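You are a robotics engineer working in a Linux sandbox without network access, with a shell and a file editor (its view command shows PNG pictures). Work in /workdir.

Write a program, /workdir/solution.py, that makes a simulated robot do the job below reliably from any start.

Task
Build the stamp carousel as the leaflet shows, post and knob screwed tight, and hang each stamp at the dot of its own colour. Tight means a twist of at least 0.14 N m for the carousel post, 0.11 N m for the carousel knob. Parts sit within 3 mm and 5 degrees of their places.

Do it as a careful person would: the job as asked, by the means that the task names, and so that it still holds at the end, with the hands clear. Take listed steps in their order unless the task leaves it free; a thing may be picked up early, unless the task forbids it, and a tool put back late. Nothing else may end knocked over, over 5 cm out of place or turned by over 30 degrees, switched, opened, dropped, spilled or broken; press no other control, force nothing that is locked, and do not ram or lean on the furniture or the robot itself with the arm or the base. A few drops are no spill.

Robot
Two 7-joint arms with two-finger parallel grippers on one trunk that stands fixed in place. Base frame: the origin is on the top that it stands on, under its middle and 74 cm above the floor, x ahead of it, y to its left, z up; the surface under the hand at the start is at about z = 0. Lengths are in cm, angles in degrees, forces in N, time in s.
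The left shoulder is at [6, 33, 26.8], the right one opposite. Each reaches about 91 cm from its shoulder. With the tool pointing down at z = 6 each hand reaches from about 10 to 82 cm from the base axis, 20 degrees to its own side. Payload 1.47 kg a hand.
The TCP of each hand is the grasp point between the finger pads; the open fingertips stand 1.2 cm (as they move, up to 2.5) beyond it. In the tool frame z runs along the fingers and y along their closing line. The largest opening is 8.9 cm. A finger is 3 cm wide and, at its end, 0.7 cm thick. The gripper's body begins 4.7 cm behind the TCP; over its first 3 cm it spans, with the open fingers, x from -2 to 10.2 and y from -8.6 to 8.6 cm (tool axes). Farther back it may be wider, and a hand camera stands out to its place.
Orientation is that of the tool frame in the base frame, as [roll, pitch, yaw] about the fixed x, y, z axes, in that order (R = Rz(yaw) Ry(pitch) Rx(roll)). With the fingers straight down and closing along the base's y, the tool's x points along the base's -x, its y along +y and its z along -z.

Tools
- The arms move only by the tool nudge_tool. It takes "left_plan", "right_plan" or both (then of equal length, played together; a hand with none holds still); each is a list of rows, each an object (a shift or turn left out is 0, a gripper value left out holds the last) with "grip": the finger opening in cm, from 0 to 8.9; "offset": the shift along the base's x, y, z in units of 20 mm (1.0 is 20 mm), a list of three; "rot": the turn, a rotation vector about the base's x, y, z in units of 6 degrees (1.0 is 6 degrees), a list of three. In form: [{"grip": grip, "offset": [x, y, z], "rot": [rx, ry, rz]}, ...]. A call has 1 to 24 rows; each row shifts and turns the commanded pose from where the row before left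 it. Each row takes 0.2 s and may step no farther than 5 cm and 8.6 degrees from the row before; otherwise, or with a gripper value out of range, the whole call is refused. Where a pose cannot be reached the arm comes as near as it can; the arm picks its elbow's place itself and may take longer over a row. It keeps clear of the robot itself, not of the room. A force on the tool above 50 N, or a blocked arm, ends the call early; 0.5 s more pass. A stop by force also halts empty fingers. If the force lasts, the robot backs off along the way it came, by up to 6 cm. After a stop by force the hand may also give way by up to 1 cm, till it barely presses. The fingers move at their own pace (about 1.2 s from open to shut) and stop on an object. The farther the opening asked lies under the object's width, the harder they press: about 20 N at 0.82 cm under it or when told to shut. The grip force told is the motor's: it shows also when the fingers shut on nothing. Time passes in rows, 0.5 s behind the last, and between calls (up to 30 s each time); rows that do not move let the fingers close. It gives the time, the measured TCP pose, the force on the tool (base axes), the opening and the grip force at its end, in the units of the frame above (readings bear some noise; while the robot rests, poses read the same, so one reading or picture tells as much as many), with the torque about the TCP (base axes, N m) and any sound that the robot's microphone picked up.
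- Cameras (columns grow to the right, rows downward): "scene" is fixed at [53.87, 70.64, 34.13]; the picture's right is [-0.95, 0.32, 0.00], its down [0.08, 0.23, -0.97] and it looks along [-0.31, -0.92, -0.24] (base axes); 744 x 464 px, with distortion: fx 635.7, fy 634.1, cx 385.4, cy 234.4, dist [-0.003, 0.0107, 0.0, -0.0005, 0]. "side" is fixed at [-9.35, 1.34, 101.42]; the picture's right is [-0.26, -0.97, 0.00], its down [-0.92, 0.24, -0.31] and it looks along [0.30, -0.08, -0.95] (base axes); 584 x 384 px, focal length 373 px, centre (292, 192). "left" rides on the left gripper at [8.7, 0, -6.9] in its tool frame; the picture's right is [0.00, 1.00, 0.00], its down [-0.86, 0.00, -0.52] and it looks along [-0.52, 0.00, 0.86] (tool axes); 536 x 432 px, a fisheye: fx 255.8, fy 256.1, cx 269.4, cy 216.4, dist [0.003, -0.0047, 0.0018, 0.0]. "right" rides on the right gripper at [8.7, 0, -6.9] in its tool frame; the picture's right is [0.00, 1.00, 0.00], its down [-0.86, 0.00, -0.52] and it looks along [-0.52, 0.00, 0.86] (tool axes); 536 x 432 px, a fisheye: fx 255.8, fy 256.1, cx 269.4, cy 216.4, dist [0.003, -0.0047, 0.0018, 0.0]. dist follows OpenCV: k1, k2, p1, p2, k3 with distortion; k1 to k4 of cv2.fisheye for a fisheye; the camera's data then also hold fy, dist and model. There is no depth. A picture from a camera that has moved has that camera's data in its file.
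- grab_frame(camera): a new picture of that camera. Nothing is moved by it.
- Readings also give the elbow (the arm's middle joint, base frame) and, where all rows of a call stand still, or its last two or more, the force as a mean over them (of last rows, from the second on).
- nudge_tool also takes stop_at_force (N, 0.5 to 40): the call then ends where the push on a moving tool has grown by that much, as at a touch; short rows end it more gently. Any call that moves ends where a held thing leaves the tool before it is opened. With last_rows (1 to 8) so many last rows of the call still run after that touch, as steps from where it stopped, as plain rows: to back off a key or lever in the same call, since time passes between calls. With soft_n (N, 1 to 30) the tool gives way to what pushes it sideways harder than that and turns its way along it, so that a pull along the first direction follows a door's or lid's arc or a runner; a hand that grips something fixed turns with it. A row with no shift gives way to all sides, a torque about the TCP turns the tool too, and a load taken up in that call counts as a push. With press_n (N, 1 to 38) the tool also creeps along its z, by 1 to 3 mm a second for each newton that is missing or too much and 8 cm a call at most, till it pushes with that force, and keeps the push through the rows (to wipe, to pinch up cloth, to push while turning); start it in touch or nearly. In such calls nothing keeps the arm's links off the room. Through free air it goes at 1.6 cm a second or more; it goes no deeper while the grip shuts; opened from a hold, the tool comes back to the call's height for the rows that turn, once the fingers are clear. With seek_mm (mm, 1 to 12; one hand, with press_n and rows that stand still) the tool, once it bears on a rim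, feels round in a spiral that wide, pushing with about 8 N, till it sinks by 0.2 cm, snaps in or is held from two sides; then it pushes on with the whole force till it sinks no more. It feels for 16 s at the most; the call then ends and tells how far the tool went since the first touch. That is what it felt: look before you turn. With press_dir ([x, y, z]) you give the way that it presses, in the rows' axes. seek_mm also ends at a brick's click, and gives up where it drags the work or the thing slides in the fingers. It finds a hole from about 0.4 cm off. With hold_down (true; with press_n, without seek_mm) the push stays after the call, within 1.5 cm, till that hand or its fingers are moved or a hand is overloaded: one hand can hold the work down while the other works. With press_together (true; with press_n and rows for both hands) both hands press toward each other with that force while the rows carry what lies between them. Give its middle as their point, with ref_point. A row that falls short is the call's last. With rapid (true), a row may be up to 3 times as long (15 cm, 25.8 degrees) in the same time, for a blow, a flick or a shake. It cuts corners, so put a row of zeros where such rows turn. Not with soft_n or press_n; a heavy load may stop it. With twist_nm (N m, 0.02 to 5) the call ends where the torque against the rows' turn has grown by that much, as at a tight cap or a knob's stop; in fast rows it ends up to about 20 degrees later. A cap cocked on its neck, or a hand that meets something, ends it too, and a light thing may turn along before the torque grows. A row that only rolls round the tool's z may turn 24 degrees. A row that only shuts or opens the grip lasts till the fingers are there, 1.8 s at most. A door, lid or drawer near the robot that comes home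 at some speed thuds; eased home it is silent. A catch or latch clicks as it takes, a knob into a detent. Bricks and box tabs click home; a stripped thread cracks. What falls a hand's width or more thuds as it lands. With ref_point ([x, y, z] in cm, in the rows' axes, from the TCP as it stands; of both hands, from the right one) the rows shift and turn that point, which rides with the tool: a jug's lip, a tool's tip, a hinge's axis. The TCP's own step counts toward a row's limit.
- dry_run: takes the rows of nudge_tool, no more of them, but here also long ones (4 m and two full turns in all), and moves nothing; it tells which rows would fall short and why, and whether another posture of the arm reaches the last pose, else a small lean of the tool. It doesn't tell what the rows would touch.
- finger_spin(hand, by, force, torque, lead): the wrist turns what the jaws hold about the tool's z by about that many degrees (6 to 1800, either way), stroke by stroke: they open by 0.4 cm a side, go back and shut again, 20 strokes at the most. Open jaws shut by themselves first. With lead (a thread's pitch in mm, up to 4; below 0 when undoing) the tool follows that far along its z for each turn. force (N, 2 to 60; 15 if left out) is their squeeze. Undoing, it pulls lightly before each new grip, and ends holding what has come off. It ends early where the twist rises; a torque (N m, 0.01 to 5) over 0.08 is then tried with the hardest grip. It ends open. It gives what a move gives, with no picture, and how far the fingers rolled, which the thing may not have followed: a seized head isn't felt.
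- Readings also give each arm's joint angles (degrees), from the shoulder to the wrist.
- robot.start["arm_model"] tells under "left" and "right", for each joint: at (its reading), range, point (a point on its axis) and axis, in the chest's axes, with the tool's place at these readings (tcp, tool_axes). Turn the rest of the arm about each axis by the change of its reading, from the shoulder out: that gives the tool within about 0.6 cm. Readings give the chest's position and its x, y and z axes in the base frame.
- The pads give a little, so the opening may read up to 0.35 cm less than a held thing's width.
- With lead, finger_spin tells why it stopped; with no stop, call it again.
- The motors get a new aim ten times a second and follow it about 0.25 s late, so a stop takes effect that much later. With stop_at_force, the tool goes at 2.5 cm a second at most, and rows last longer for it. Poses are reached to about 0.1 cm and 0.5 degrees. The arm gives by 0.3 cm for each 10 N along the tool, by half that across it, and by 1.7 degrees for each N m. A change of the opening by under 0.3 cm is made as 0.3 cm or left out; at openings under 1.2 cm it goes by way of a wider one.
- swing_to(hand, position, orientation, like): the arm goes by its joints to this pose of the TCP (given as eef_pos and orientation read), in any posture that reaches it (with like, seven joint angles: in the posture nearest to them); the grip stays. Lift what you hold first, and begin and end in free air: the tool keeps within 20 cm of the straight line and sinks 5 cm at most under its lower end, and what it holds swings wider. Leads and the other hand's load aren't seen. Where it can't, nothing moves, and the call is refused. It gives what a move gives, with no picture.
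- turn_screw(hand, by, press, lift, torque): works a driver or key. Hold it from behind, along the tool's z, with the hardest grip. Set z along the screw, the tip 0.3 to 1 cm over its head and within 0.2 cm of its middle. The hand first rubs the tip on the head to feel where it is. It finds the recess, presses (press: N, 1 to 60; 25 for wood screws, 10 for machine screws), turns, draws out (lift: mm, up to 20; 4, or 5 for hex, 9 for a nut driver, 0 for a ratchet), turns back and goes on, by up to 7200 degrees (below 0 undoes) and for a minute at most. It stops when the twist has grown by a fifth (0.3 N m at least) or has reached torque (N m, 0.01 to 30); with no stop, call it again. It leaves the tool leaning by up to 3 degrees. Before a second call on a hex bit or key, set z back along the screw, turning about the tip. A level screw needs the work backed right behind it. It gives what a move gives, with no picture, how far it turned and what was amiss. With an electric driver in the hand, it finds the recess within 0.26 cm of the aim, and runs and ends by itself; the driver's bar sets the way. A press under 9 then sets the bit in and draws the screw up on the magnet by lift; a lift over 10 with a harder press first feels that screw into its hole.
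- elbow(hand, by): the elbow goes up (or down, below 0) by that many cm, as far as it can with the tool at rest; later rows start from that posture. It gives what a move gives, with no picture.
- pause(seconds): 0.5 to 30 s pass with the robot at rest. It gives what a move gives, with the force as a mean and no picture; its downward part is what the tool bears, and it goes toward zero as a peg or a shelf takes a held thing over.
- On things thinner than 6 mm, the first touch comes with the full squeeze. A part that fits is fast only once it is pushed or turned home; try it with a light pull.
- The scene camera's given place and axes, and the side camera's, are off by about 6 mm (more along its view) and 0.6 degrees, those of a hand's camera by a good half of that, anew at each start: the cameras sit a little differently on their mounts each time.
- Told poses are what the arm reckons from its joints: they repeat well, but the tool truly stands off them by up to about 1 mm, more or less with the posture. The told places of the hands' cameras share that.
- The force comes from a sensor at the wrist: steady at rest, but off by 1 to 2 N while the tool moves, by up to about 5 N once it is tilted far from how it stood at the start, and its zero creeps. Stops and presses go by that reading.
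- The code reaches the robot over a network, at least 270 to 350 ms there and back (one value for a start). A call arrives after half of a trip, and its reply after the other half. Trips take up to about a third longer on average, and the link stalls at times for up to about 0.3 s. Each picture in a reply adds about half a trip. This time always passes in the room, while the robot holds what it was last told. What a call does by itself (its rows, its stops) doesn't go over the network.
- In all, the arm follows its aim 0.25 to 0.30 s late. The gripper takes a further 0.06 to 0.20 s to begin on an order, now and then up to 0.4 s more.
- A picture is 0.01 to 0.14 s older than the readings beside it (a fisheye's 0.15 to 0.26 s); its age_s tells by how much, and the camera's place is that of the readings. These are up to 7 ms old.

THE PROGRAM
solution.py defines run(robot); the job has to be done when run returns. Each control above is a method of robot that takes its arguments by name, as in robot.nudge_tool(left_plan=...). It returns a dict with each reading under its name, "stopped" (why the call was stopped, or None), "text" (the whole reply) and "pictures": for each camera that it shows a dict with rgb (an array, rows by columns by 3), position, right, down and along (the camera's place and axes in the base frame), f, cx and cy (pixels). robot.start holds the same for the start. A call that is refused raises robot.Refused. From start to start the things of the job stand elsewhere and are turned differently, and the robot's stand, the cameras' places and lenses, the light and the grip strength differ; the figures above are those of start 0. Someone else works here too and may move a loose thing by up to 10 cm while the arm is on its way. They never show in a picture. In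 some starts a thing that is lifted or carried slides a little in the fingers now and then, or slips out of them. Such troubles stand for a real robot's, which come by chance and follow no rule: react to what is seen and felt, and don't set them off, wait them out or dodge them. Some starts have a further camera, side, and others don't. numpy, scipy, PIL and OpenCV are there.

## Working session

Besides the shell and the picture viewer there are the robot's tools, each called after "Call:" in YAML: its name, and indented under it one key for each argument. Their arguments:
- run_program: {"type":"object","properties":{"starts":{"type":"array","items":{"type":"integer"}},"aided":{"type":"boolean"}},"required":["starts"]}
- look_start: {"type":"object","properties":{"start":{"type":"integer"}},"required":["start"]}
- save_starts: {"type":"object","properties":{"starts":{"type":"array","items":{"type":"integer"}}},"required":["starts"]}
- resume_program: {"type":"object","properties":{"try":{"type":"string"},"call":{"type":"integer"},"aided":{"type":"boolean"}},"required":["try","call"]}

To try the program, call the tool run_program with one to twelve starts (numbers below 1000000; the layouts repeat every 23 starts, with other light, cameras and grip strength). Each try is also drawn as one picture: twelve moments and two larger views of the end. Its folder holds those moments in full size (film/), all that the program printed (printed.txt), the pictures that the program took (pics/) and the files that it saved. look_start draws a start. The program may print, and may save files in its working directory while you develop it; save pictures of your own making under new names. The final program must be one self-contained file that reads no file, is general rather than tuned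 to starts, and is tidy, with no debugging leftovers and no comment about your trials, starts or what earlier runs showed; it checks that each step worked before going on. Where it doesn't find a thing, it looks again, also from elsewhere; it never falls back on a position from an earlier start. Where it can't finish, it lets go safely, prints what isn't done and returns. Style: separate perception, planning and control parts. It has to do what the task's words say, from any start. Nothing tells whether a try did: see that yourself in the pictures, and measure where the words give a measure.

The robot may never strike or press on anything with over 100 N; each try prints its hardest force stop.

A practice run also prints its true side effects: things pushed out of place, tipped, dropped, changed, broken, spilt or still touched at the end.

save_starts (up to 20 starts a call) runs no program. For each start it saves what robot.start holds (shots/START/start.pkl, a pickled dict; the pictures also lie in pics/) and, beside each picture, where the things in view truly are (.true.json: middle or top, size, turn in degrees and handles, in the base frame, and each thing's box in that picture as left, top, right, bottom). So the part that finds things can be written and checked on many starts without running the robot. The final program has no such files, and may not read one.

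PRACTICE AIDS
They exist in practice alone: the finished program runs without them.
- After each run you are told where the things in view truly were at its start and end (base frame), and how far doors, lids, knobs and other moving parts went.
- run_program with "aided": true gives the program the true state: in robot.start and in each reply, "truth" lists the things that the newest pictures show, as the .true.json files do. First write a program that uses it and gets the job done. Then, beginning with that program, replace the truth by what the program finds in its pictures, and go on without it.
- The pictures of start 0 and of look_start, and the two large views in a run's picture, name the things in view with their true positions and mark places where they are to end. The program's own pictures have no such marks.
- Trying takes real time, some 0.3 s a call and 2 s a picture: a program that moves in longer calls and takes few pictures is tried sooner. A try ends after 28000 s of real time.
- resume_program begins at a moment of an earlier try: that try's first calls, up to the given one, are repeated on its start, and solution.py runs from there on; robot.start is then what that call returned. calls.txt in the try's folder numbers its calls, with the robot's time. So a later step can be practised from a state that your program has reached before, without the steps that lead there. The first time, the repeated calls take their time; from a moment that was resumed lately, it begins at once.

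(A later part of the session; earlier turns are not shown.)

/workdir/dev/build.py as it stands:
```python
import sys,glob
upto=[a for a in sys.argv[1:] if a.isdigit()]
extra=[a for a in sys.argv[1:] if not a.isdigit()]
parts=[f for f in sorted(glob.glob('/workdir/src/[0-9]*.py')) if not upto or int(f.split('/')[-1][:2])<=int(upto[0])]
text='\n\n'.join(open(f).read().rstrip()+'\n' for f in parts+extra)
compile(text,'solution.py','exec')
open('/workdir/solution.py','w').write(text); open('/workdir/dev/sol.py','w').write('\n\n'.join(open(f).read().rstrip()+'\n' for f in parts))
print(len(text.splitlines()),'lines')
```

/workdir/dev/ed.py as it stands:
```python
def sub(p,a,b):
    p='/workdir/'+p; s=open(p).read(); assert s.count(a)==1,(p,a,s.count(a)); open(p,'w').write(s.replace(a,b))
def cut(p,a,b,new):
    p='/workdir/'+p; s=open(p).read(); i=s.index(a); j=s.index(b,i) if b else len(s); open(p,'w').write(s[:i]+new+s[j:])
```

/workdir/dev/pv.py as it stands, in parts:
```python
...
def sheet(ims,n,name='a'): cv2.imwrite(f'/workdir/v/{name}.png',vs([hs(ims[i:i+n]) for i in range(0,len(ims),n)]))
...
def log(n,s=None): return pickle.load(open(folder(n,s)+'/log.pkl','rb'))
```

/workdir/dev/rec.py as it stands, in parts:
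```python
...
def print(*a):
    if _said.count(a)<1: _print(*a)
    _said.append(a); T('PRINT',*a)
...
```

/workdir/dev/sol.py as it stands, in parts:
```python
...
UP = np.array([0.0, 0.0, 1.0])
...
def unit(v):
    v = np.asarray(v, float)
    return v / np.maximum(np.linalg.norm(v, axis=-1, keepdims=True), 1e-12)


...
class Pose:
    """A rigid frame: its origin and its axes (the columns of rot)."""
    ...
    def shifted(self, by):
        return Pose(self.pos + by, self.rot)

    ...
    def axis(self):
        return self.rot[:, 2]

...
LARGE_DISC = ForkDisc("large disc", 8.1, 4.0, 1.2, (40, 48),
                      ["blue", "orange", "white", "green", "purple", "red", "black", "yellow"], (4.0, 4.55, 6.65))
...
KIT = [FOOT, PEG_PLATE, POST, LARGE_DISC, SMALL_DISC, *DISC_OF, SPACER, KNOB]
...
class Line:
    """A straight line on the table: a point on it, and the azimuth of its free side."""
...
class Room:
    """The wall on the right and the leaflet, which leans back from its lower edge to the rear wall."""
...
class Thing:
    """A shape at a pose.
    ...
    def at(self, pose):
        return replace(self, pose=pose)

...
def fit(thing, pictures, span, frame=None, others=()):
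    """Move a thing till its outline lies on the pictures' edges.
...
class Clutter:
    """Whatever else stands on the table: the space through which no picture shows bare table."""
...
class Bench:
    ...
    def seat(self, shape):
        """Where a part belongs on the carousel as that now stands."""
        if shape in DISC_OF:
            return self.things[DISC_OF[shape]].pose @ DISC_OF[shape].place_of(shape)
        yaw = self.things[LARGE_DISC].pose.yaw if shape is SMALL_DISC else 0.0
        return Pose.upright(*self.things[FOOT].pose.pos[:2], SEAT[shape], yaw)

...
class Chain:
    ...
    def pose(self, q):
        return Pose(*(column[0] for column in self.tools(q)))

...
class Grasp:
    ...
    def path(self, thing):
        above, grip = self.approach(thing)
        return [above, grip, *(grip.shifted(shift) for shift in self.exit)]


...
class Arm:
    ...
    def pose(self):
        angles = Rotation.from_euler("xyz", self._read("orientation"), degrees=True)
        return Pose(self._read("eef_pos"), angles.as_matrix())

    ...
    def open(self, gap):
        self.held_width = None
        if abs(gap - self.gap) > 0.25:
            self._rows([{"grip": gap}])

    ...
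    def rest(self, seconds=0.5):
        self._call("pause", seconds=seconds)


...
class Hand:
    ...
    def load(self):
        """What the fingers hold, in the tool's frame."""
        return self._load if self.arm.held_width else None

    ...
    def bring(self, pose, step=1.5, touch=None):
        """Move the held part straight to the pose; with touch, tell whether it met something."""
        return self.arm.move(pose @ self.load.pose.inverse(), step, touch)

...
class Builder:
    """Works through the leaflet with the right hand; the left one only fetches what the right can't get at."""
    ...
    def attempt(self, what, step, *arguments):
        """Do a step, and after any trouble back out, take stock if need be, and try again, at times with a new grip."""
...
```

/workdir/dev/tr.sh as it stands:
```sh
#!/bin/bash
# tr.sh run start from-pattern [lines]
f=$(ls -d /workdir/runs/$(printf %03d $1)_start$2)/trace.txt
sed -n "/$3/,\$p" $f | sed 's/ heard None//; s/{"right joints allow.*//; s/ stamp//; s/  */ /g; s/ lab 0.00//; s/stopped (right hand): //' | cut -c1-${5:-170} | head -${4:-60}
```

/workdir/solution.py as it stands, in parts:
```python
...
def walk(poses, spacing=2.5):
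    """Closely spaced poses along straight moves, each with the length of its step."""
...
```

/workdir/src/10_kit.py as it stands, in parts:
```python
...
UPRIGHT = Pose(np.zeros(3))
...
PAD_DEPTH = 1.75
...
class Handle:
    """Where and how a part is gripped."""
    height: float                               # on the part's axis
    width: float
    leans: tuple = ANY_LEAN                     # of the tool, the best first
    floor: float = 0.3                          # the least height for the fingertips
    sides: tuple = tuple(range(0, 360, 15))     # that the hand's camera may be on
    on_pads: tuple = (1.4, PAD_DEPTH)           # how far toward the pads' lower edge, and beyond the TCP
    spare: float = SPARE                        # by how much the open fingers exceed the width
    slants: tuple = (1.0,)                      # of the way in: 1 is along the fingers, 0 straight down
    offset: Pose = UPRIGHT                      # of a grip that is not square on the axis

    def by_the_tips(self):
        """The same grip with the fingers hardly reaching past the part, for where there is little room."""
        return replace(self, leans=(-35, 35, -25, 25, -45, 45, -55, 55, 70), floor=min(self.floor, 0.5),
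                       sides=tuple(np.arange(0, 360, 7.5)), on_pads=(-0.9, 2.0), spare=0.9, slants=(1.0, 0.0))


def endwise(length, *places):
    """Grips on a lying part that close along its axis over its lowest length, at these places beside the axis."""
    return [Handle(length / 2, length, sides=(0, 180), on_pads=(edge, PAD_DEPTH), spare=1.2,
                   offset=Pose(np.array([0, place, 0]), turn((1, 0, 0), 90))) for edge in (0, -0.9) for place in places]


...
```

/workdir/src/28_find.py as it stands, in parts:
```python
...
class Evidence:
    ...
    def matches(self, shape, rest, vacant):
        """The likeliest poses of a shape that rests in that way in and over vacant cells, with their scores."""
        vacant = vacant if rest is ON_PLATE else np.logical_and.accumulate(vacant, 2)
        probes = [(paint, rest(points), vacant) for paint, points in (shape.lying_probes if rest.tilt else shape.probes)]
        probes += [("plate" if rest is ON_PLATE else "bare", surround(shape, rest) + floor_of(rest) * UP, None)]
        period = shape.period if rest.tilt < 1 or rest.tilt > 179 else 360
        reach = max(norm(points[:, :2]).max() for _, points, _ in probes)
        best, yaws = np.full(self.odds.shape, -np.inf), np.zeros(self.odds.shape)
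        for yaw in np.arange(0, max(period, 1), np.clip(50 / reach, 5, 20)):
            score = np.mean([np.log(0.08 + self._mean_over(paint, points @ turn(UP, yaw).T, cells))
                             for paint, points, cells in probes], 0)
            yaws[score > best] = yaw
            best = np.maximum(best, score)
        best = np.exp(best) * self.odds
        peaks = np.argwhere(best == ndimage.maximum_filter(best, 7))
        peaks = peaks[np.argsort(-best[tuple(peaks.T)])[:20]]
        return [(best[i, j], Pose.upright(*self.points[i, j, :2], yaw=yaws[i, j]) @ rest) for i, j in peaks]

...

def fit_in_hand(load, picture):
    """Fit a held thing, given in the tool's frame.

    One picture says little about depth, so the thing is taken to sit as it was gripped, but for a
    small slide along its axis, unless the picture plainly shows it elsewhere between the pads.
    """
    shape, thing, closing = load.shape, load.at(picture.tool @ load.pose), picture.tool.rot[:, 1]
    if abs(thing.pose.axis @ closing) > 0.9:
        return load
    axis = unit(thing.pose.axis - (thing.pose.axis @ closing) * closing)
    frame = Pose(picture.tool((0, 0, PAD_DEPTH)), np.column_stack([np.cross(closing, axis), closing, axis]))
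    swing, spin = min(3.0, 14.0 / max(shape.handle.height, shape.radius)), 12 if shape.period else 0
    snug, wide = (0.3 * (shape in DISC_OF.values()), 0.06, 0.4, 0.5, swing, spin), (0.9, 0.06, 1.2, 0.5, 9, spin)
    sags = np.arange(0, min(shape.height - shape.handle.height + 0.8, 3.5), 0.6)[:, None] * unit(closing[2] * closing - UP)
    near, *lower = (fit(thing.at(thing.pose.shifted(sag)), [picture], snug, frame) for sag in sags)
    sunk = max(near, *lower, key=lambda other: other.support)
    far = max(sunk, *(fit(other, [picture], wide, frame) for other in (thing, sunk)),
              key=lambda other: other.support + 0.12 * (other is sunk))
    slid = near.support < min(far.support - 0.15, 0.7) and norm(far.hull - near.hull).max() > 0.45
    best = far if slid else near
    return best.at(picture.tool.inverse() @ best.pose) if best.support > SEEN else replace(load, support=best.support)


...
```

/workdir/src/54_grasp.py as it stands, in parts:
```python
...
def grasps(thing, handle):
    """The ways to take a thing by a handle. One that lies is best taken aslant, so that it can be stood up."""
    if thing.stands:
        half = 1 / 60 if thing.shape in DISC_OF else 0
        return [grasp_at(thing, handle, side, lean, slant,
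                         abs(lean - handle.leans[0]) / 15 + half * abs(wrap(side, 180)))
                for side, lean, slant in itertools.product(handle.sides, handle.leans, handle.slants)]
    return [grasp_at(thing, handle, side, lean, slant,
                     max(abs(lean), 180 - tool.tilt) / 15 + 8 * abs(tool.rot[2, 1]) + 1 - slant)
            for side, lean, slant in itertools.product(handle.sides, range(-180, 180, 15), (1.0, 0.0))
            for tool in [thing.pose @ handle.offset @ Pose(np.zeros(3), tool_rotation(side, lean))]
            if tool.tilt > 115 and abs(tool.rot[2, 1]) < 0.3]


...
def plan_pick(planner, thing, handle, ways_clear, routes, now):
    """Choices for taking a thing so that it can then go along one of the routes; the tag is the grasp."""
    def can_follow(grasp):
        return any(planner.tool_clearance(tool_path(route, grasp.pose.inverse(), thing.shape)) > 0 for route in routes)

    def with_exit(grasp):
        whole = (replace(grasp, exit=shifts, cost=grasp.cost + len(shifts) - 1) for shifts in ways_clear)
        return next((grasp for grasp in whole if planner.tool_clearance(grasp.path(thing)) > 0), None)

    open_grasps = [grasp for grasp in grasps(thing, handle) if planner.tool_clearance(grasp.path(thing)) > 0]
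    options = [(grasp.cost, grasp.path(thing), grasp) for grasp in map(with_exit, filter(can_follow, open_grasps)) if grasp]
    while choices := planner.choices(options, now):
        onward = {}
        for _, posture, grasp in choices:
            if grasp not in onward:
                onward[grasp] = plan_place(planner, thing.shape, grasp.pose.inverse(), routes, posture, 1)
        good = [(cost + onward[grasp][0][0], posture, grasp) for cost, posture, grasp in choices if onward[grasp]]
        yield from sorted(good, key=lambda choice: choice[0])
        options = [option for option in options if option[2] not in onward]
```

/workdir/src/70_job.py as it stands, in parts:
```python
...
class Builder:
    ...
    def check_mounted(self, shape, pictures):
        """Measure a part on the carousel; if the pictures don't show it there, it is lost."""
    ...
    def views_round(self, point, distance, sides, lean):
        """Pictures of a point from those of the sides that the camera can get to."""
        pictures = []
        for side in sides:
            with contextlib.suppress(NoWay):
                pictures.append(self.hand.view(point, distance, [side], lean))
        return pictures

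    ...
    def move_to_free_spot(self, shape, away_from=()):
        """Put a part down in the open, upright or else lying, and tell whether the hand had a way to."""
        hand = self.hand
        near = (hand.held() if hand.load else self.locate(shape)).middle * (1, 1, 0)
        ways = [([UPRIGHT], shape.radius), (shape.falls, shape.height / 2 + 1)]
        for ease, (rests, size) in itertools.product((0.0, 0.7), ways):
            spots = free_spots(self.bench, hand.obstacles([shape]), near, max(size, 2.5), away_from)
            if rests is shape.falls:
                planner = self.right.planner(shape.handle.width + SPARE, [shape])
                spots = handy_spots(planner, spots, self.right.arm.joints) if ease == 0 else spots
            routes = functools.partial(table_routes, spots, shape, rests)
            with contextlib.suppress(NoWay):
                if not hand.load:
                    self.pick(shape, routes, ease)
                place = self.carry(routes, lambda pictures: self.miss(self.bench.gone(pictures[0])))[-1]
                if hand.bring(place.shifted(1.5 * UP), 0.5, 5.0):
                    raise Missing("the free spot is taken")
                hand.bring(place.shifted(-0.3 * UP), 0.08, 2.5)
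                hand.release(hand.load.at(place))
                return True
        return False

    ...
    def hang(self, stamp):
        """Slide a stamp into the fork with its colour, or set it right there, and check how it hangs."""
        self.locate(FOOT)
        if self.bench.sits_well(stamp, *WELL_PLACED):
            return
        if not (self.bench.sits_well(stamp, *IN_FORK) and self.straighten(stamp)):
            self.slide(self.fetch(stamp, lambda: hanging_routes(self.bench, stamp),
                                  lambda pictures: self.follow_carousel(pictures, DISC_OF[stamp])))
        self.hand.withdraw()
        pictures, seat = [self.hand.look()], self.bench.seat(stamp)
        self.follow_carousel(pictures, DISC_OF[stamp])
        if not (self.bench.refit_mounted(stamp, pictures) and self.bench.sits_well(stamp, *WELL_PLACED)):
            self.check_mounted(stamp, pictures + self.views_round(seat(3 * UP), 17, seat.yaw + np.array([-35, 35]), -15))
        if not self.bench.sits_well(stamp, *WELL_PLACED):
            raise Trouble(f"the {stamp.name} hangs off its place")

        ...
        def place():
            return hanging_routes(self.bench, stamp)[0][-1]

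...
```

```bash
cd /workdir/dev && cat > e.py <<'E'
from ed import *
sub('src/10_kit.py',"""    offset: Pose = UPRIGHT                      # of a grip that is not square on the axis
""","""    offset: Pose = UPRIGHT                      # of a grip that is not square on the axis
    lean_step: int = 15                         # between the leans that are tried on a lying part
""")
sub('src/10_kit.py',"on_pads=(edge, PAD_DEPTH), spare=1.2,","on_pads=(edge, PAD_DEPTH), spare=1.2, lean_step=5,")
sub('src/54_grasp.py',"itertools.product(handle.sides, range(-180, 180, 15), (1.0, 0.0))","itertools.product(handle.sides, range(-180, 180, handle.lean_step), (1.0, 0.0))")
E
python3 e.py; cd ..; python3 dev/build.py dev/rec.py; cd dev; python3 t_end.py | grep -v keep | tail -2
```

```text
2606 lines
0 [] 1.1468002796173096
2 (1.3, array([ 11.39, -43.49,   3.26]), (array([0.  , 0.  , 7.97]),)) 1.0950124263763428
```

```bash
cd /workdir && ls runs | tail -5; sed -n 305,318p runs/036_start38/calls.txt | cut -c1-160; cat > dev/resume.py <<'E'
FROM,CALL='/workdir/runs/036_start38',313
def _steps(b):
    b.attempt('hang the orange',b.hang,LARGE_DISC.stamps[1])
def _run(robot):
    L=pickle.load(open(FROM+'/log.pkl','rb')); BY={s.name:s for s in KIT}
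    st=[n for n in L['notes'] if n[1]=='state' and n[0]<=CALL][-1][3]; s=st['bench']
    robot.start={**L['start'],**robot.start}
    b=Builder(robot); B=b.bench
    B.things={BY[k]:Thing(BY[k],Pose(p,r),0.7,l) for k,(p,r,l) in s['things'].items()}; B.mounted={BY[k] for k in s['mounted']}; B.calibrated=True
    B.room=Room(tuple(Line(*w) for w in s['walls']),Line(*s['leaflet']))
    B.clutter=Clutter.__new__(Clutter); vars(B.clutter).update(s['clutter'])
    b.hand=b.right; b.hand.mount.error=Pose(*st['mount']); b.stale=False; b.tight={BY[k] for k in st['tight']}
    try: _steps(b)
    except Trouble as t: print('STOP',t)
E
python3 dev/build.py dev/rec.py dev/resume.py
```

```text
036_start48
036_start49
036_start50
036_start51
036_start52
305 761.6 s swing_to
306 762.9 s pause
307 763.2 s grab_frame
308 767.2 s nudge_tool
309 772.0 s nudge_tool
310 773.5 s nudge_tool
311 775.5 s nudge_tool
312 780.8 s swing_to
313 784.9 s swing_to
314 787.2 s swing_to
315 789.5 s swing_to
316 790.8 s pause
317 791.1 s grab_frame
318 794.6 s swing_to
2622 lines
```

Call:
resume_program:
  try: "036_start38"
  call: 312
  aided: true

```text
start 38: the program ran to its end; ended at 1047 s after 108 calls; force stops 0; side effects: none; picture: runs/037_start38/film.png
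truly, at the start (base frame, cm): carousel foot middle [29.5, -51.0, 1.4], turned -93.0 degrees; spacer tube middle [39.7, -47.1, 3.1], turned 118.0 degrees; large fork disc middle [40.4, -26.7, 1.1], turned -92.0 degrees; black knob stamp middle [22.1, -29.4, 3.4], turned -54.0 degrees; yellow knob stamp middle [16.9, -16.1, 3.4], turned 126.0 degrees; blue knob stamp middle [27.5, -61.9, 3.4], turned 41.0 degrees; orange knob stamp middle [8.1, -46.7, 3.4], turned 57.0 degrees; white knob stamp middle [9.4, -76.6, 3.4], turned 112.0 degrees; green knob stamp middle [27.5, -70.2, 3.4], turned 45.0 degrees; purple knob stamp middle [12.6, -55.7, 3.4], turned 57.0 degrees; red knob stamp middle [25.3, -18.3, 3.4], turned -97.0 degrees; small fork disc middle [39.7, -65.7, 1.1], turned 173.0 degrees; pink knob stamp middle [10.3, -67.4, 3.1], turned -116.0 degrees; teal knob stamp middle [19.1, -50.2, 3.1], turned -37.0 degrees; brown knob stamp middle [26.3, -85.5, 3.1], turned 8.0 degrees; grey knob stamp middle [15.7, -25.1, 3.1], turned -23.0 degrees
truly, at the end (base frame, cm): carousel foot middle [29.5, -51.0, 1.4], turned -93.0 degrees; spacer tube middle [34.0, -77.5, 3.1], turned 117.0 degrees; large fork disc middle [29.5, -51.0, 8.7], turned -99.0 degrees; black knob stamp middle [23.2, -50.0, 6.7], turned -98.0 degrees; yellow knob stamp middle [16.9, -16.1, 3.4], turned 126.0 degrees; blue knob stamp middle [28.4, -57.4, 6.7], turned -10.0 degrees; orange knob stamp middle [33.3, -56.3, 6.7], turned 35.0 degrees; white knob stamp middle [36.0, -52.0, 6.7], turned 80.0 degrees; green knob stamp middle [27.5, -70.2, 3.4], turned 45.0 degrees; purple knob stamp middle [30.6, -44.5, 6.7], turned 170.0 degrees; red knob stamp middle [25.3, -18.3, 3.4],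 turned -97.0 degrees; small fork disc middle [39.7, -65.7, 1.1], turned 173.0 degrees; pink knob stamp middle [10.3, -67.4, 3.1], turned -116.0 degrees; teal knob stamp middle [22.0, -77.4, 3.1], turned -45.0 degrees; brown knob stamp middle [26.3, -85.5, 3.1], turned 8.0 degrees; grey knob stamp middle [17.9, -69.5, 3.1], turned -46.0 degrees
Trying to hang the orange: the free spot is taken.
Trying to hang the orange: the part slipped out of the fingers.
Trying to hang the orange: the arm has no free way there.
```

```bash
cd /workdir && dev/tr.sh 37 38 "=====" 70 220
```

```text
[0] ===== hang the orange cpu 1 clock 780.8
[4] refit orange True d [ 0.05 0.04 -0. ] yaw 0.2 tilt 88.0 sup 0.65 paint 0.70 lab 2.82
[4] take orange [ 8.63 -42.13 0.95] y-125.5 t88.0 side -55 lean 125 w 1.3 exit 1
[12] inhand orange d [-0. 0. -0.] [0. 0. 0.] sup 0.65
[13] ~ nudge_tool stopped in row 12 (right hand): the force on the tool changed by as mu [42.03, -33.37, 6.29] [0.3, -0.5, -0.1] {'head pan, tilt': [-51.8, 61.0]}
[13] PRINT Trying to hang the orange: the free spot is taken.
[17] inhand orange d [-0. 0. -0.] [0. 0. 0.] sup 0.65
[21] inhand orange d [-0. 0. -0.] [0. 0. 0.] sup 0.65
[24] inhand orange d [-0. 0. -0.] [0. 0. 0.] sup 0.65
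[27] inhand orange d [-0. 0. -0.] [0. 0. 0.] sup 0.65
[30] inhand orange d [-0. 0. -0.] [0. 0. 0.] sup 0.65
[33] inhand orange d [-0. 0. -0.] [0. 0. 0.] sup 0.65
[36] inhand orange d [-0. 0. -0.] [0. 0. 0.] sup 0.65
[39] inhand orange d [-0. 0. -0.] [0. 0. 0.] sup 0.65
[42] inhand orange d [-0. 0. -0.] [0. 0. 0.] sup 0.65
[42] stock: missing ['orange'] lying [] changed [] leaflet 50.0
[45] inhand orange d [-0. 0. -0.] [0. 0. 0.] sup 0.65
[46] ~ nudge_tool stopped in row 13 (right hand): the force on the tool changed by as mu [42.33, -33.13, 6.54] [2.1, 0.8, 4.5] {'head pan, tilt': [-51.8, 61.0]}
[46] PRINT Trying to hang the orange: the part slipped out of the fingers.
[74] stock: missing [] lying ['orange'] changed [('orange stamp', '[ 42.2 -33.58 0.95] y-48.4 t88.0')] leaflet 50.0
[78] refit orange True d [-0.09 -0.05 -0. ] yaw -0.1 tilt 88.0 sup 0.75 paint 0.91 lab 2.91
[78] take orange [ 42.12 -33.63 0.95] y-48.5 t88.0 side 0 lean -45 w 2.2 exit 1
[86] inhand orange d [-0.02 0.02 -0.02] [-2.58 -1.09 -2.76] sup 0.65
[88] ~ nudge_tool stopped in row 20 (right hand): the force on the tool changed by as mu [28.03, -29.48, 6.29] [0.5, -0.4, 0.3] {'head pan, tilt': [-51.8, 61.0]}
[88] release orange off [0.07 0.1 0.13] F [ 0.5 -0.4 0.3]
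[89] PRINT Trying to hang the orange: the arm has no free way there.
[93] refit orange True d [0.13 0.14 0. ] yaw -3.8 tilt 0.0 sup 0.71 paint 1.04 lab 3.31
[93] take orange [ 26.13 -29.36 0. ] y-3.8 t0.0 side 0 lean -20 w 2.2 exit 1
[101] inhand orange d [-0.05 0.03 -0.15] [-0.25 -0.78 -1.01] sup 0.72
[101] refit large disc True d [-0.05 0.02 -0.02] yaw -0.2 tilt 0.4 sup 0.63 paint 0.99
[104] release orange off [0.05 0.03 0.03] F [ 0.7 -0.3 0.7]
[108] refit large disc True d [-0.04 0.03 0. ] yaw 0.4 tilt 0.2 sup 0.68 paint 1.02
[108] mounted orange True rel [-0.01 0.04 0.01] [-0.53 0.36 0.3 ] sup 0.79 paint 1.02
[108] cpu 61 s, calls 108, rss 422
```

```bash
cd /workdir/dev && python3 - <<'E'
from pv import *
L=log(37,38)
for i in (3,4,7,8,9,10,11,12,13,14,45,46,47,48,49,50):
    n,k,c=L['calls'][i-1]
    print(i,n,c.get('right_eef_pos'),c.get('right_orientation'),c.get('right_finger_gap'),c.get('right_contact_force'),[(t['centre'],t['yaw'],t['tilt']) for t in c.get('truth') or [] if 'orange' in t['name']])
fs=sorted(glob.glob('/workdir/runs/037_start38/pics/*right.png'),key=lambda f:int(os.path.basename(f).split('_')[0])); print([os.path.basename(f) for f in fs[:5]])
sheet([cv2.imread(f) for f in fs[:4]],2)
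E
```

```text
3 pause [15.89, -47.07, 11.42] [177.6, -35.0, 145.9] 2.44 [0.6, -0.5, 0.1] [([10.4, -39.5, 1.1], -36.0, 88)]
4 grab_frame None None None None [([10.4, -39.5, 1.1], -36.0, 88)]
7 nudge_tool [11.37, -43.34, 3.26] [177.6, -35.1, 145.9] 1.41 [0.5, -0.2, 0.1] [([10.5, -39.4, 1.1], -35.0, 88)]
8 nudge_tool [11.38, -43.41, 11.27] [177.6, -35.0, 145.9] 1.41 [0.2, -0.1, 0.1] [([11.7, -40.4, 7.1], -30.0, 92)]
9 swing_to [26.5, -42.21, 16.32] [-174.8, -29.6, -177.4] 1.41 [0.2, -0.3, -0.1] [([25.2, -40.2, 11.8], 28.0, 98)]
10 swing_to [42.1, -33.23, 11.21] [177.5, -35.0, -133.7] 1.41 [0.2, -0.3, -0.1] [([39.2, -32.4, 7.1], 50.0, 92)]
11 pause [42.03, -33.31, 11.29] [177.5, -35.0, -133.8] 1.41 [0.4, -0.2, -0.1] [([39.1, -32.4, 7.2], 50.0, 92)]
12 grab_frame None None None None [([39.1, -32.4, 7.2], 50.0, 92)]
13 nudge_tool [42.03, -33.37, 6.29] [177.5, -35.0, -133.8] 1.41 [0.3, -0.5, -0.1] [([39.0, -32.5, 2.4], 45.0, 89)]
14 nudge_tool [42.1, -33.24, 11.21] [177.5, -35.0, -133.7] 1.41 [0.2, -0.3, -0.4] [([39.1, -32.4, 7.3], 45.0, 89)]
45 grab_frame None None None None [([39.0, -32.3, 7.4], 34.0, 85)]
46 nudge_tool [42.33, -33.13, 6.54] [177.7, -34.7, -133.6] 0.0 [2.1, 0.8, 4.5] [([39.6, -32.5, 3.0], 12.0, 73)]
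47 nudge_tool [41.92, -33.44, 11.05] [177.6, -35.1, -133.6] 0.0 [0.1, -0.6, -0.5] [([39.9, -31.2, 1.1], 41.0, 88)]
48 swing_to [28.05, -40.91, 26.51] [180.0, -4.9, 89.9] 0.0 [0.5, -0.6, 0.5] [([39.9, -31.2, 1.1], 41.0, 88)]
49 pause [28.04, -40.89, 26.47] [180.0, -4.9, 89.9] 0.0 [0.3, -0.4, 0.2] [([39.9, -31.2, 1.1], 41.0, 88)]
50 grab_frame None None None None [([39.9, -31.2, 1.1], 41.0, 88)]
['359_right.png', '367_right.png', '372_right.png', '377_right.png', '380_right.png']
```

View /workdir/v/a.png

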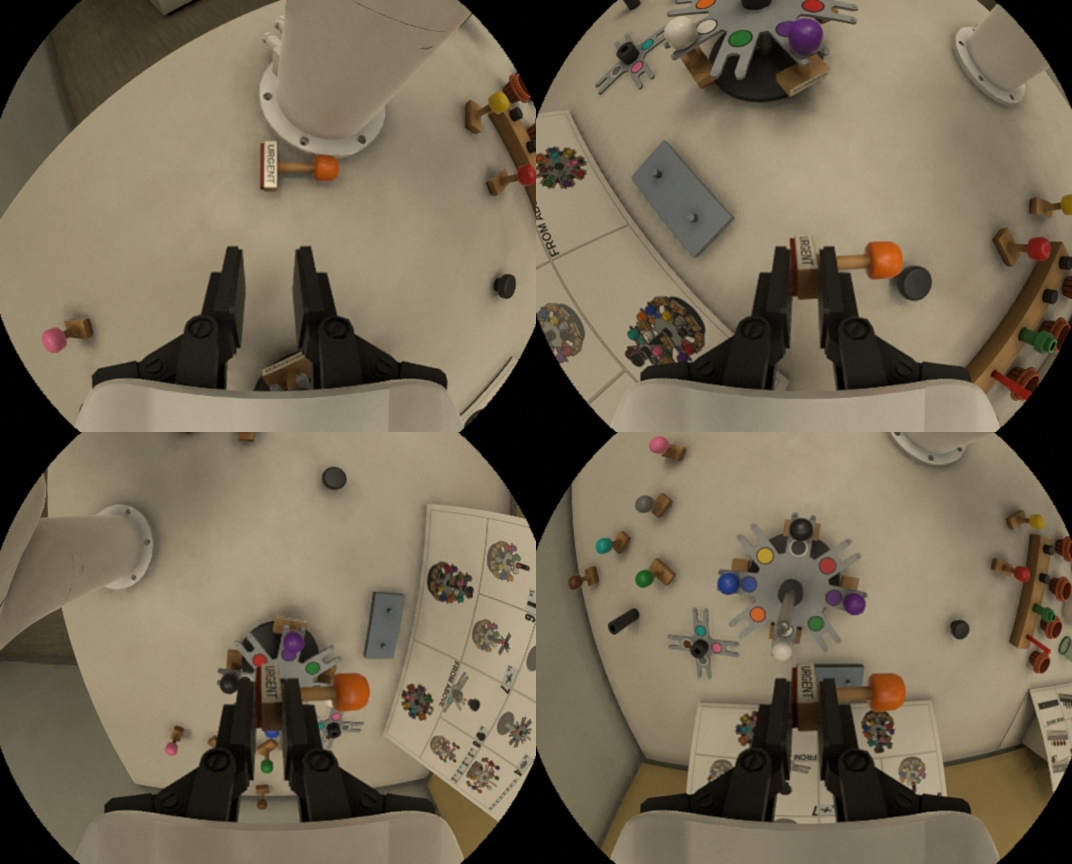

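```bash
cd /workdir/dev && cat > e.py <<'E'
from ed import *
sub('src/28_find.py','''def fit_in_hand(load, picture):''','''def is_held_endwise(load):
    """Whether the pads close along a held thing's axis, so that it may swing down about it."""
    return abs(load.pose.axis[1]) > 0.9


def fit_in_hand(load, picture):''')
sub('src/28_find.py','''    if abs(thing.pose.axis @ closing) > 0.9:
''','''    if is_held_endwise(load):
''')
sub('src/70_job.py','''                if hand.bring(place.shifted(1.5 * UP), 0.5, 5.0):
''','''                if hand.bring(place.shifted((3.5 if is_held_endwise(hand.load) else 1.5) * UP), 0.5, 5.0):
''')
E
python3 e.py; cd ..; python3 dev/build.py dev/rec.py dev/resume.py
```

```text
2627 lines
```

Call:
resume_program:
  try: "036_start38"
  call: 312
  aided: true

```text
start 38: the program ran to its end; ended at 1078 s after 123 calls; force stops 0; side effects: none; picture: runs/038_start38/film.png
truly, at the start (base frame, cm): carousel foot middle [29.5, -51.0, 1.4], turned -93.0 degrees; spacer tube middle [39.7, -47.1, 3.1], turned 118.0 degrees; large fork disc middle [40.4, -26.7, 1.1], turned -92.0 degrees; black knob stamp middle [22.1, -29.4, 3.4], turned -54.0 degrees; yellow knob stamp middle [16.9, -16.1, 3.4], turned 126.0 degrees; blue knob stamp middle [27.5, -61.9, 3.4], turned 41.0 degrees; orange knob stamp middle [8.1, -46.7, 3.4], turned 57.0 degrees; white knob stamp middle [9.4, -76.6, 3.4], turned 112.0 degrees; green knob stamp middle [27.5, -70.2, 3.4], turned 45.0 degrees; purple knob stamp middle [12.6, -55.7, 3.4], turned 57.0 degrees; red knob stamp middle [25.3, -18.3, 3.4], turned -97.0 degrees; small fork disc middle [39.7, -65.7, 1.1], turned 173.0 degrees; pink knob stamp middle [10.3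, -67.4, 3.1], turned -116.0 degrees; teal knob stamp middle [19.1, -50.2, 3.1], turned -37.0 degrees; brown knob stamp middle [26.3, -85.5, 3.1], turned 8.0 degrees; grey knob stamp middle [15.7, -25.1, 3.1], turned -23.0 degrees
truly, at the end (base frame, cm): carousel foot middle [29.5, -51.0, 1.4], turned -93.0 degrees; spacer tube middle [34.0, -77.5, 3.1], turned 117.0 degrees; large fork disc middle [29.5, -51.0, 8.7], turned -99.0 degrees; black knob stamp middle [23.2, -50.0, 6.7], turned -98.0 degrees; yellow knob stamp middle [16.9, -16.1, 3.4], turned 126.0 degrees; blue knob stamp middle [28.4, -57.4, 6.7], turned -10.0 degrees; orange knob stamp middle [33.4, -56.2, 6.7], turned 35.0 degrees; white knob stamp middle [36.0, -52.0, 6.7], turned 80.0 degrees; green knob stamp middle [27.5, -70.2, 3.4], turned 45.0 degrees; purple knob stamp middle [30.6, -44.4, 6.7], turned 170.0 degrees; red knob stamp middle [25.3, -18.3, 3.4], turned -97.0 degrees; small fork disc middle [39.7, -65.7, 1.1], turned 173.0 degrees; pink knob stamp middle [10.3, -67.4, 3.1], turned -116.0 degrees; teal knob stamp middle [22.0, -77.4, 3.1], turned -45.0 degrees; brown knob stamp middle [26.3, -85.5, 3.1], turned 8.0 degrees; grey knob stamp middle [17.9, -69.5, 3.1], turned -46.0 degrees
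Trying to hang the orange: the arm has no free way there.
Trying to hang the orange: the orange stamp is no longer in its place.
Trying to hang the orange: the part slipped out of the fingers.
```

```bash
cd /workdir && dev/tr.sh 38 38 "=====" 70 220
```

```text
[0] ===== hang the orange cpu 0 clock 780.8
[4] refit orange True d [ 0.05 0.05 -0. ] yaw 0.2 tilt 88.0 sup 0.66 paint 0.70 lab 2.82
[4] take orange [ 8.63 -42.12 0.95] y-125.4 t88.0 side -55 lean 125 w 1.3 exit 1
[12] inhand orange d [-0. 0. -0.] [0. 0. 0.] sup 0.66
[14] ~ nudge_tool stopped in row 6 (right hand): the force on the tool changed by as muc [42.07, -33.27, 6.51] [0.1, -0.3, -0.1] {'head pan, tilt': [-51.8, 61.0]}
[14] release orange off [-0.03 0.02 3.25] F [ 0.1 -0.3 -0.1]
[15] PRINT Trying to hang the orange: the arm has no free way there.
[21] refit orange False d [0. 0. 0.] yaw 0.0 tilt 88.0 sup 0.66 paint 0.42 lab 2.82
[25] refit orange False d [0. 0. 0.] yaw 0.0 tilt 88.0 sup 0.66 paint 0.45 lab 2.82
[25] PRINT Trying to hang the orange: the orange is no longer in its place.
[54] refit orange False d [0. 0. 0.] yaw 0.0 tilt 88.0 sup 0.66 paint 0.34 lab 2.82
[54] stock: missing [] lying ['orange'] changed [('orange stamp', '[ 40.6 -35.24 2.2 ] y-144.6 t100.8')] leaflet 50.0
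[57] refit orange True d [ 0.06 -0.17 0. ] yaw 0.2 tilt 100.8 sup 0.70 paint 1.01 lab 0.86
[57] take orange [ 40.66 -35.41 2.2 ] y-144.4 t100.8 side -90 lean 60 w 2.2 exit 1
[65] inhand orange d [ 0.27 0.09 -0.5 ] [ 0.77 2.31 -0.78] sup 0.75
[67] ~ nudge_tool stopped in row 16 (right hand): the force on the tool changed by as mu [39.89, -21.3, 5.74] [0.3, 0.0, 0.9] {'head pan, tilt': [-51.8, 61.0]}
[67] release orange off [ 0.01 -0.07 0.5 ] F [0.3 0. 0.9]
[68] PRINT Trying to hang the orange: the arm has no free way there.
[73] refit orange True d [ 0.09 -0.01 0. ] yaw -1.4 tilt 0.0 sup 0.65 paint 1.04 lab 1.19
[73] take orange [ 40.09 -19.51 0. ] y178.6 t0.0 side 0 lean 0 w 2.2 exit 1
[78] ~ swing_to the held thing left the tool; the commanded pose [43.3, -55.37, 14.77] [0.2, -0.6, 0.1] {'head pan, tilt': [-51.8, 61.0]}
[78] PRINT Trying to hang the orange: the part slipped out of the fingers.
[105] stock: missing [] lying [] changed [('orange', '[ 43.53 -55.17 0. ] y-36.0 t0.0')] leaflet 50.0
[109] refit orange True d [-0.1 0.01 0. ] yaw -0.8 tilt 0.0 sup 0.58 paint 1.06 lab 1.35
[109] take orange [ 43.43 -55.16 0. ] y-36.8 t0.0 side 0 lean 0 w 2.2 exit 1
[116] inhand orange d [-0. 0.04 -0.18] [-0.21 1. -0.26] sup 0.60
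[116] refit large disc True d [-0.06 0.02 0.01] yaw -0.0 tilt 0.2 sup 0.78 paint 1.08
[119] release orange off [0.05 0.02 0.05] F [ 0.5 -0.3 1.3]
[123] refit large disc True d [-0.02 -0.01 -0. ] yaw 0.4 tilt 0.2 sup 0.74 paint 0.98
[123] mounted orange True rel [-0.02 0.11 0. ] [-0.73 -0.9 -0.27] sup 0.76 paint 1.03
[123] cpu 57 s, calls 123, rss 368
```

```bash
cd /workdir && python3 dev/build.py && cat > dev/lint.py <<'E'
import ast,re,collections
src=open('/workdir/solution.py').read(); tree=ast.parse(src)
for i,l in enumerate(src.splitlines(),1):
    if len(l)>120: print('LONG',i,len(l),l.strip()[:70])
    if l.rstrip()!=l: print('TRAIL',i)
used=collections.Counter()
for n in ast.walk(tree):
    if isinstance(n,ast.Name) and isinstance(n.ctx,ast.Load): used[n.id]+=1
    if isinstance(n,ast.Attribute) and isinstance(n.ctx,ast.Load): used[n.attr]+=1
for n in ast.walk(tree):
    if isinstance(n,(ast.FunctionDef,ast.ClassDef)) and not used[n.name] and not n.name.startswith('__'): print('UNUSED def',n.name)
    if isinstance(n,(ast.Import,ast.ImportFrom)):
        for a in n.names:
            if not used[a.asname or a.name]: print('UNUSED import',a.name)
    if isinstance(n,ast.Attribute) and isinstance(n.ctx,ast.Store) and not used[n.attr]: print('UNUSED attr',n.attr)
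    if isinstance(n,ast.Name) and isinstance(n.ctx,ast.Store) and not used[n.id] and n.id!='_': print('UNUSED name',n.id,n.lineno)
    if isinstance(n,ast.FunctionDef):
        loads={m.id for m in ast.walk(n) if isinstance(m,ast.Name) and isinstance(m.ctx,ast.Load)}
        for a in n.args.args:
            if a.arg not in loads and a.arg!='self': print('UNUSED arg',n.name,a.arg)
        for m in ast.walk(n):
            if isinstance(m,ast.Name) and isinstance(m.ctx,ast.Store) and m.id not in loads and m.id!='_': print('UNUSED local',n.name,m.id)
        if n.end_lineno-n.lineno>35: print('BIG',n.name,n.end_lineno-n.lineno)
E
python3 dev/lint.py
```

```text
2527 lines
LONG 898 121 probes = [(paint, rest(points), vacant) for paint, points in (shape.ly
LONG 1061 123 sags = np.arange(0, min(shape.height - shape.handle.height + 0.8, 3.5)
LONG 1769 124 options = [(grasp.cost, grasp.path(thing), grasp) for grasp in map(wit
LONG 2478 121 self.check_mounted(stamp, pictures + self.views_round(seat(3 * UP), 17
UNUSED def run
```

```bash
cd /workdir/dev && cat > e.py <<'E'
from ed import *
sub('src/28_find.py','''        probes = [(paint, rest(points), vacant) for paint, points in (shape.lying_probes if rest.tilt else shape.probes)]
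''','''        painted = shape.lying_probes if rest.tilt else shape.probes
        probes = [(paint, rest(points), vacant) for paint, points in painted]
''')
sub('src/28_find.py','''    sags = np.arange(0, min(shape.height - shape.handle.height + 0.8, 3.5), 0.6)[:, None] * unit(closing[2] * closing - UP)
    near, *lower = (fit(thing.at(thing.pose.shifted(sag)), [picture], snug, frame) for sag in sags)
''','''    down, sags = unit(closing[2] * closing - UP), np.arange(0, min(shape.height - shape.handle.height + 0.8, 3.5), 0.6)
    near, *lower = (fit(thing.at(thing.pose.shifted(sag * down)), [picture], snug, frame) for sag in sags)
''')
sub('src/54_grasp.py','''    options = [(grasp.cost, grasp.path(thing), grasp) for grasp in map(with_exit, filter(can_follow, open_grasps)) if grasp]
''','''    options = [(grasp.cost, grasp.path(thing), grasp)
               for grasp in map(with_exit, filter(can_follow, open_grasps)) if grasp]
''')
sub('src/70_job.py','''            self.check_mounted(stamp, pictures + self.views_round(seat(3 * UP), 17, seat.yaw + np.array([-35, 35]), -15))
''','''            pictures += self.views_round(seat(3 * UP), 17, (seat.yaw - 35, seat.yaw + 35), -15)
            self.check_mounted(stamp, pictures)
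''')
E
python3 e.py; cd ..; python3 dev/build.py && python3 dev/lint.py; python3 dev/build.py dev/rec.py
```

```text
2530 lines
UNUSED def run
2614 lines
```

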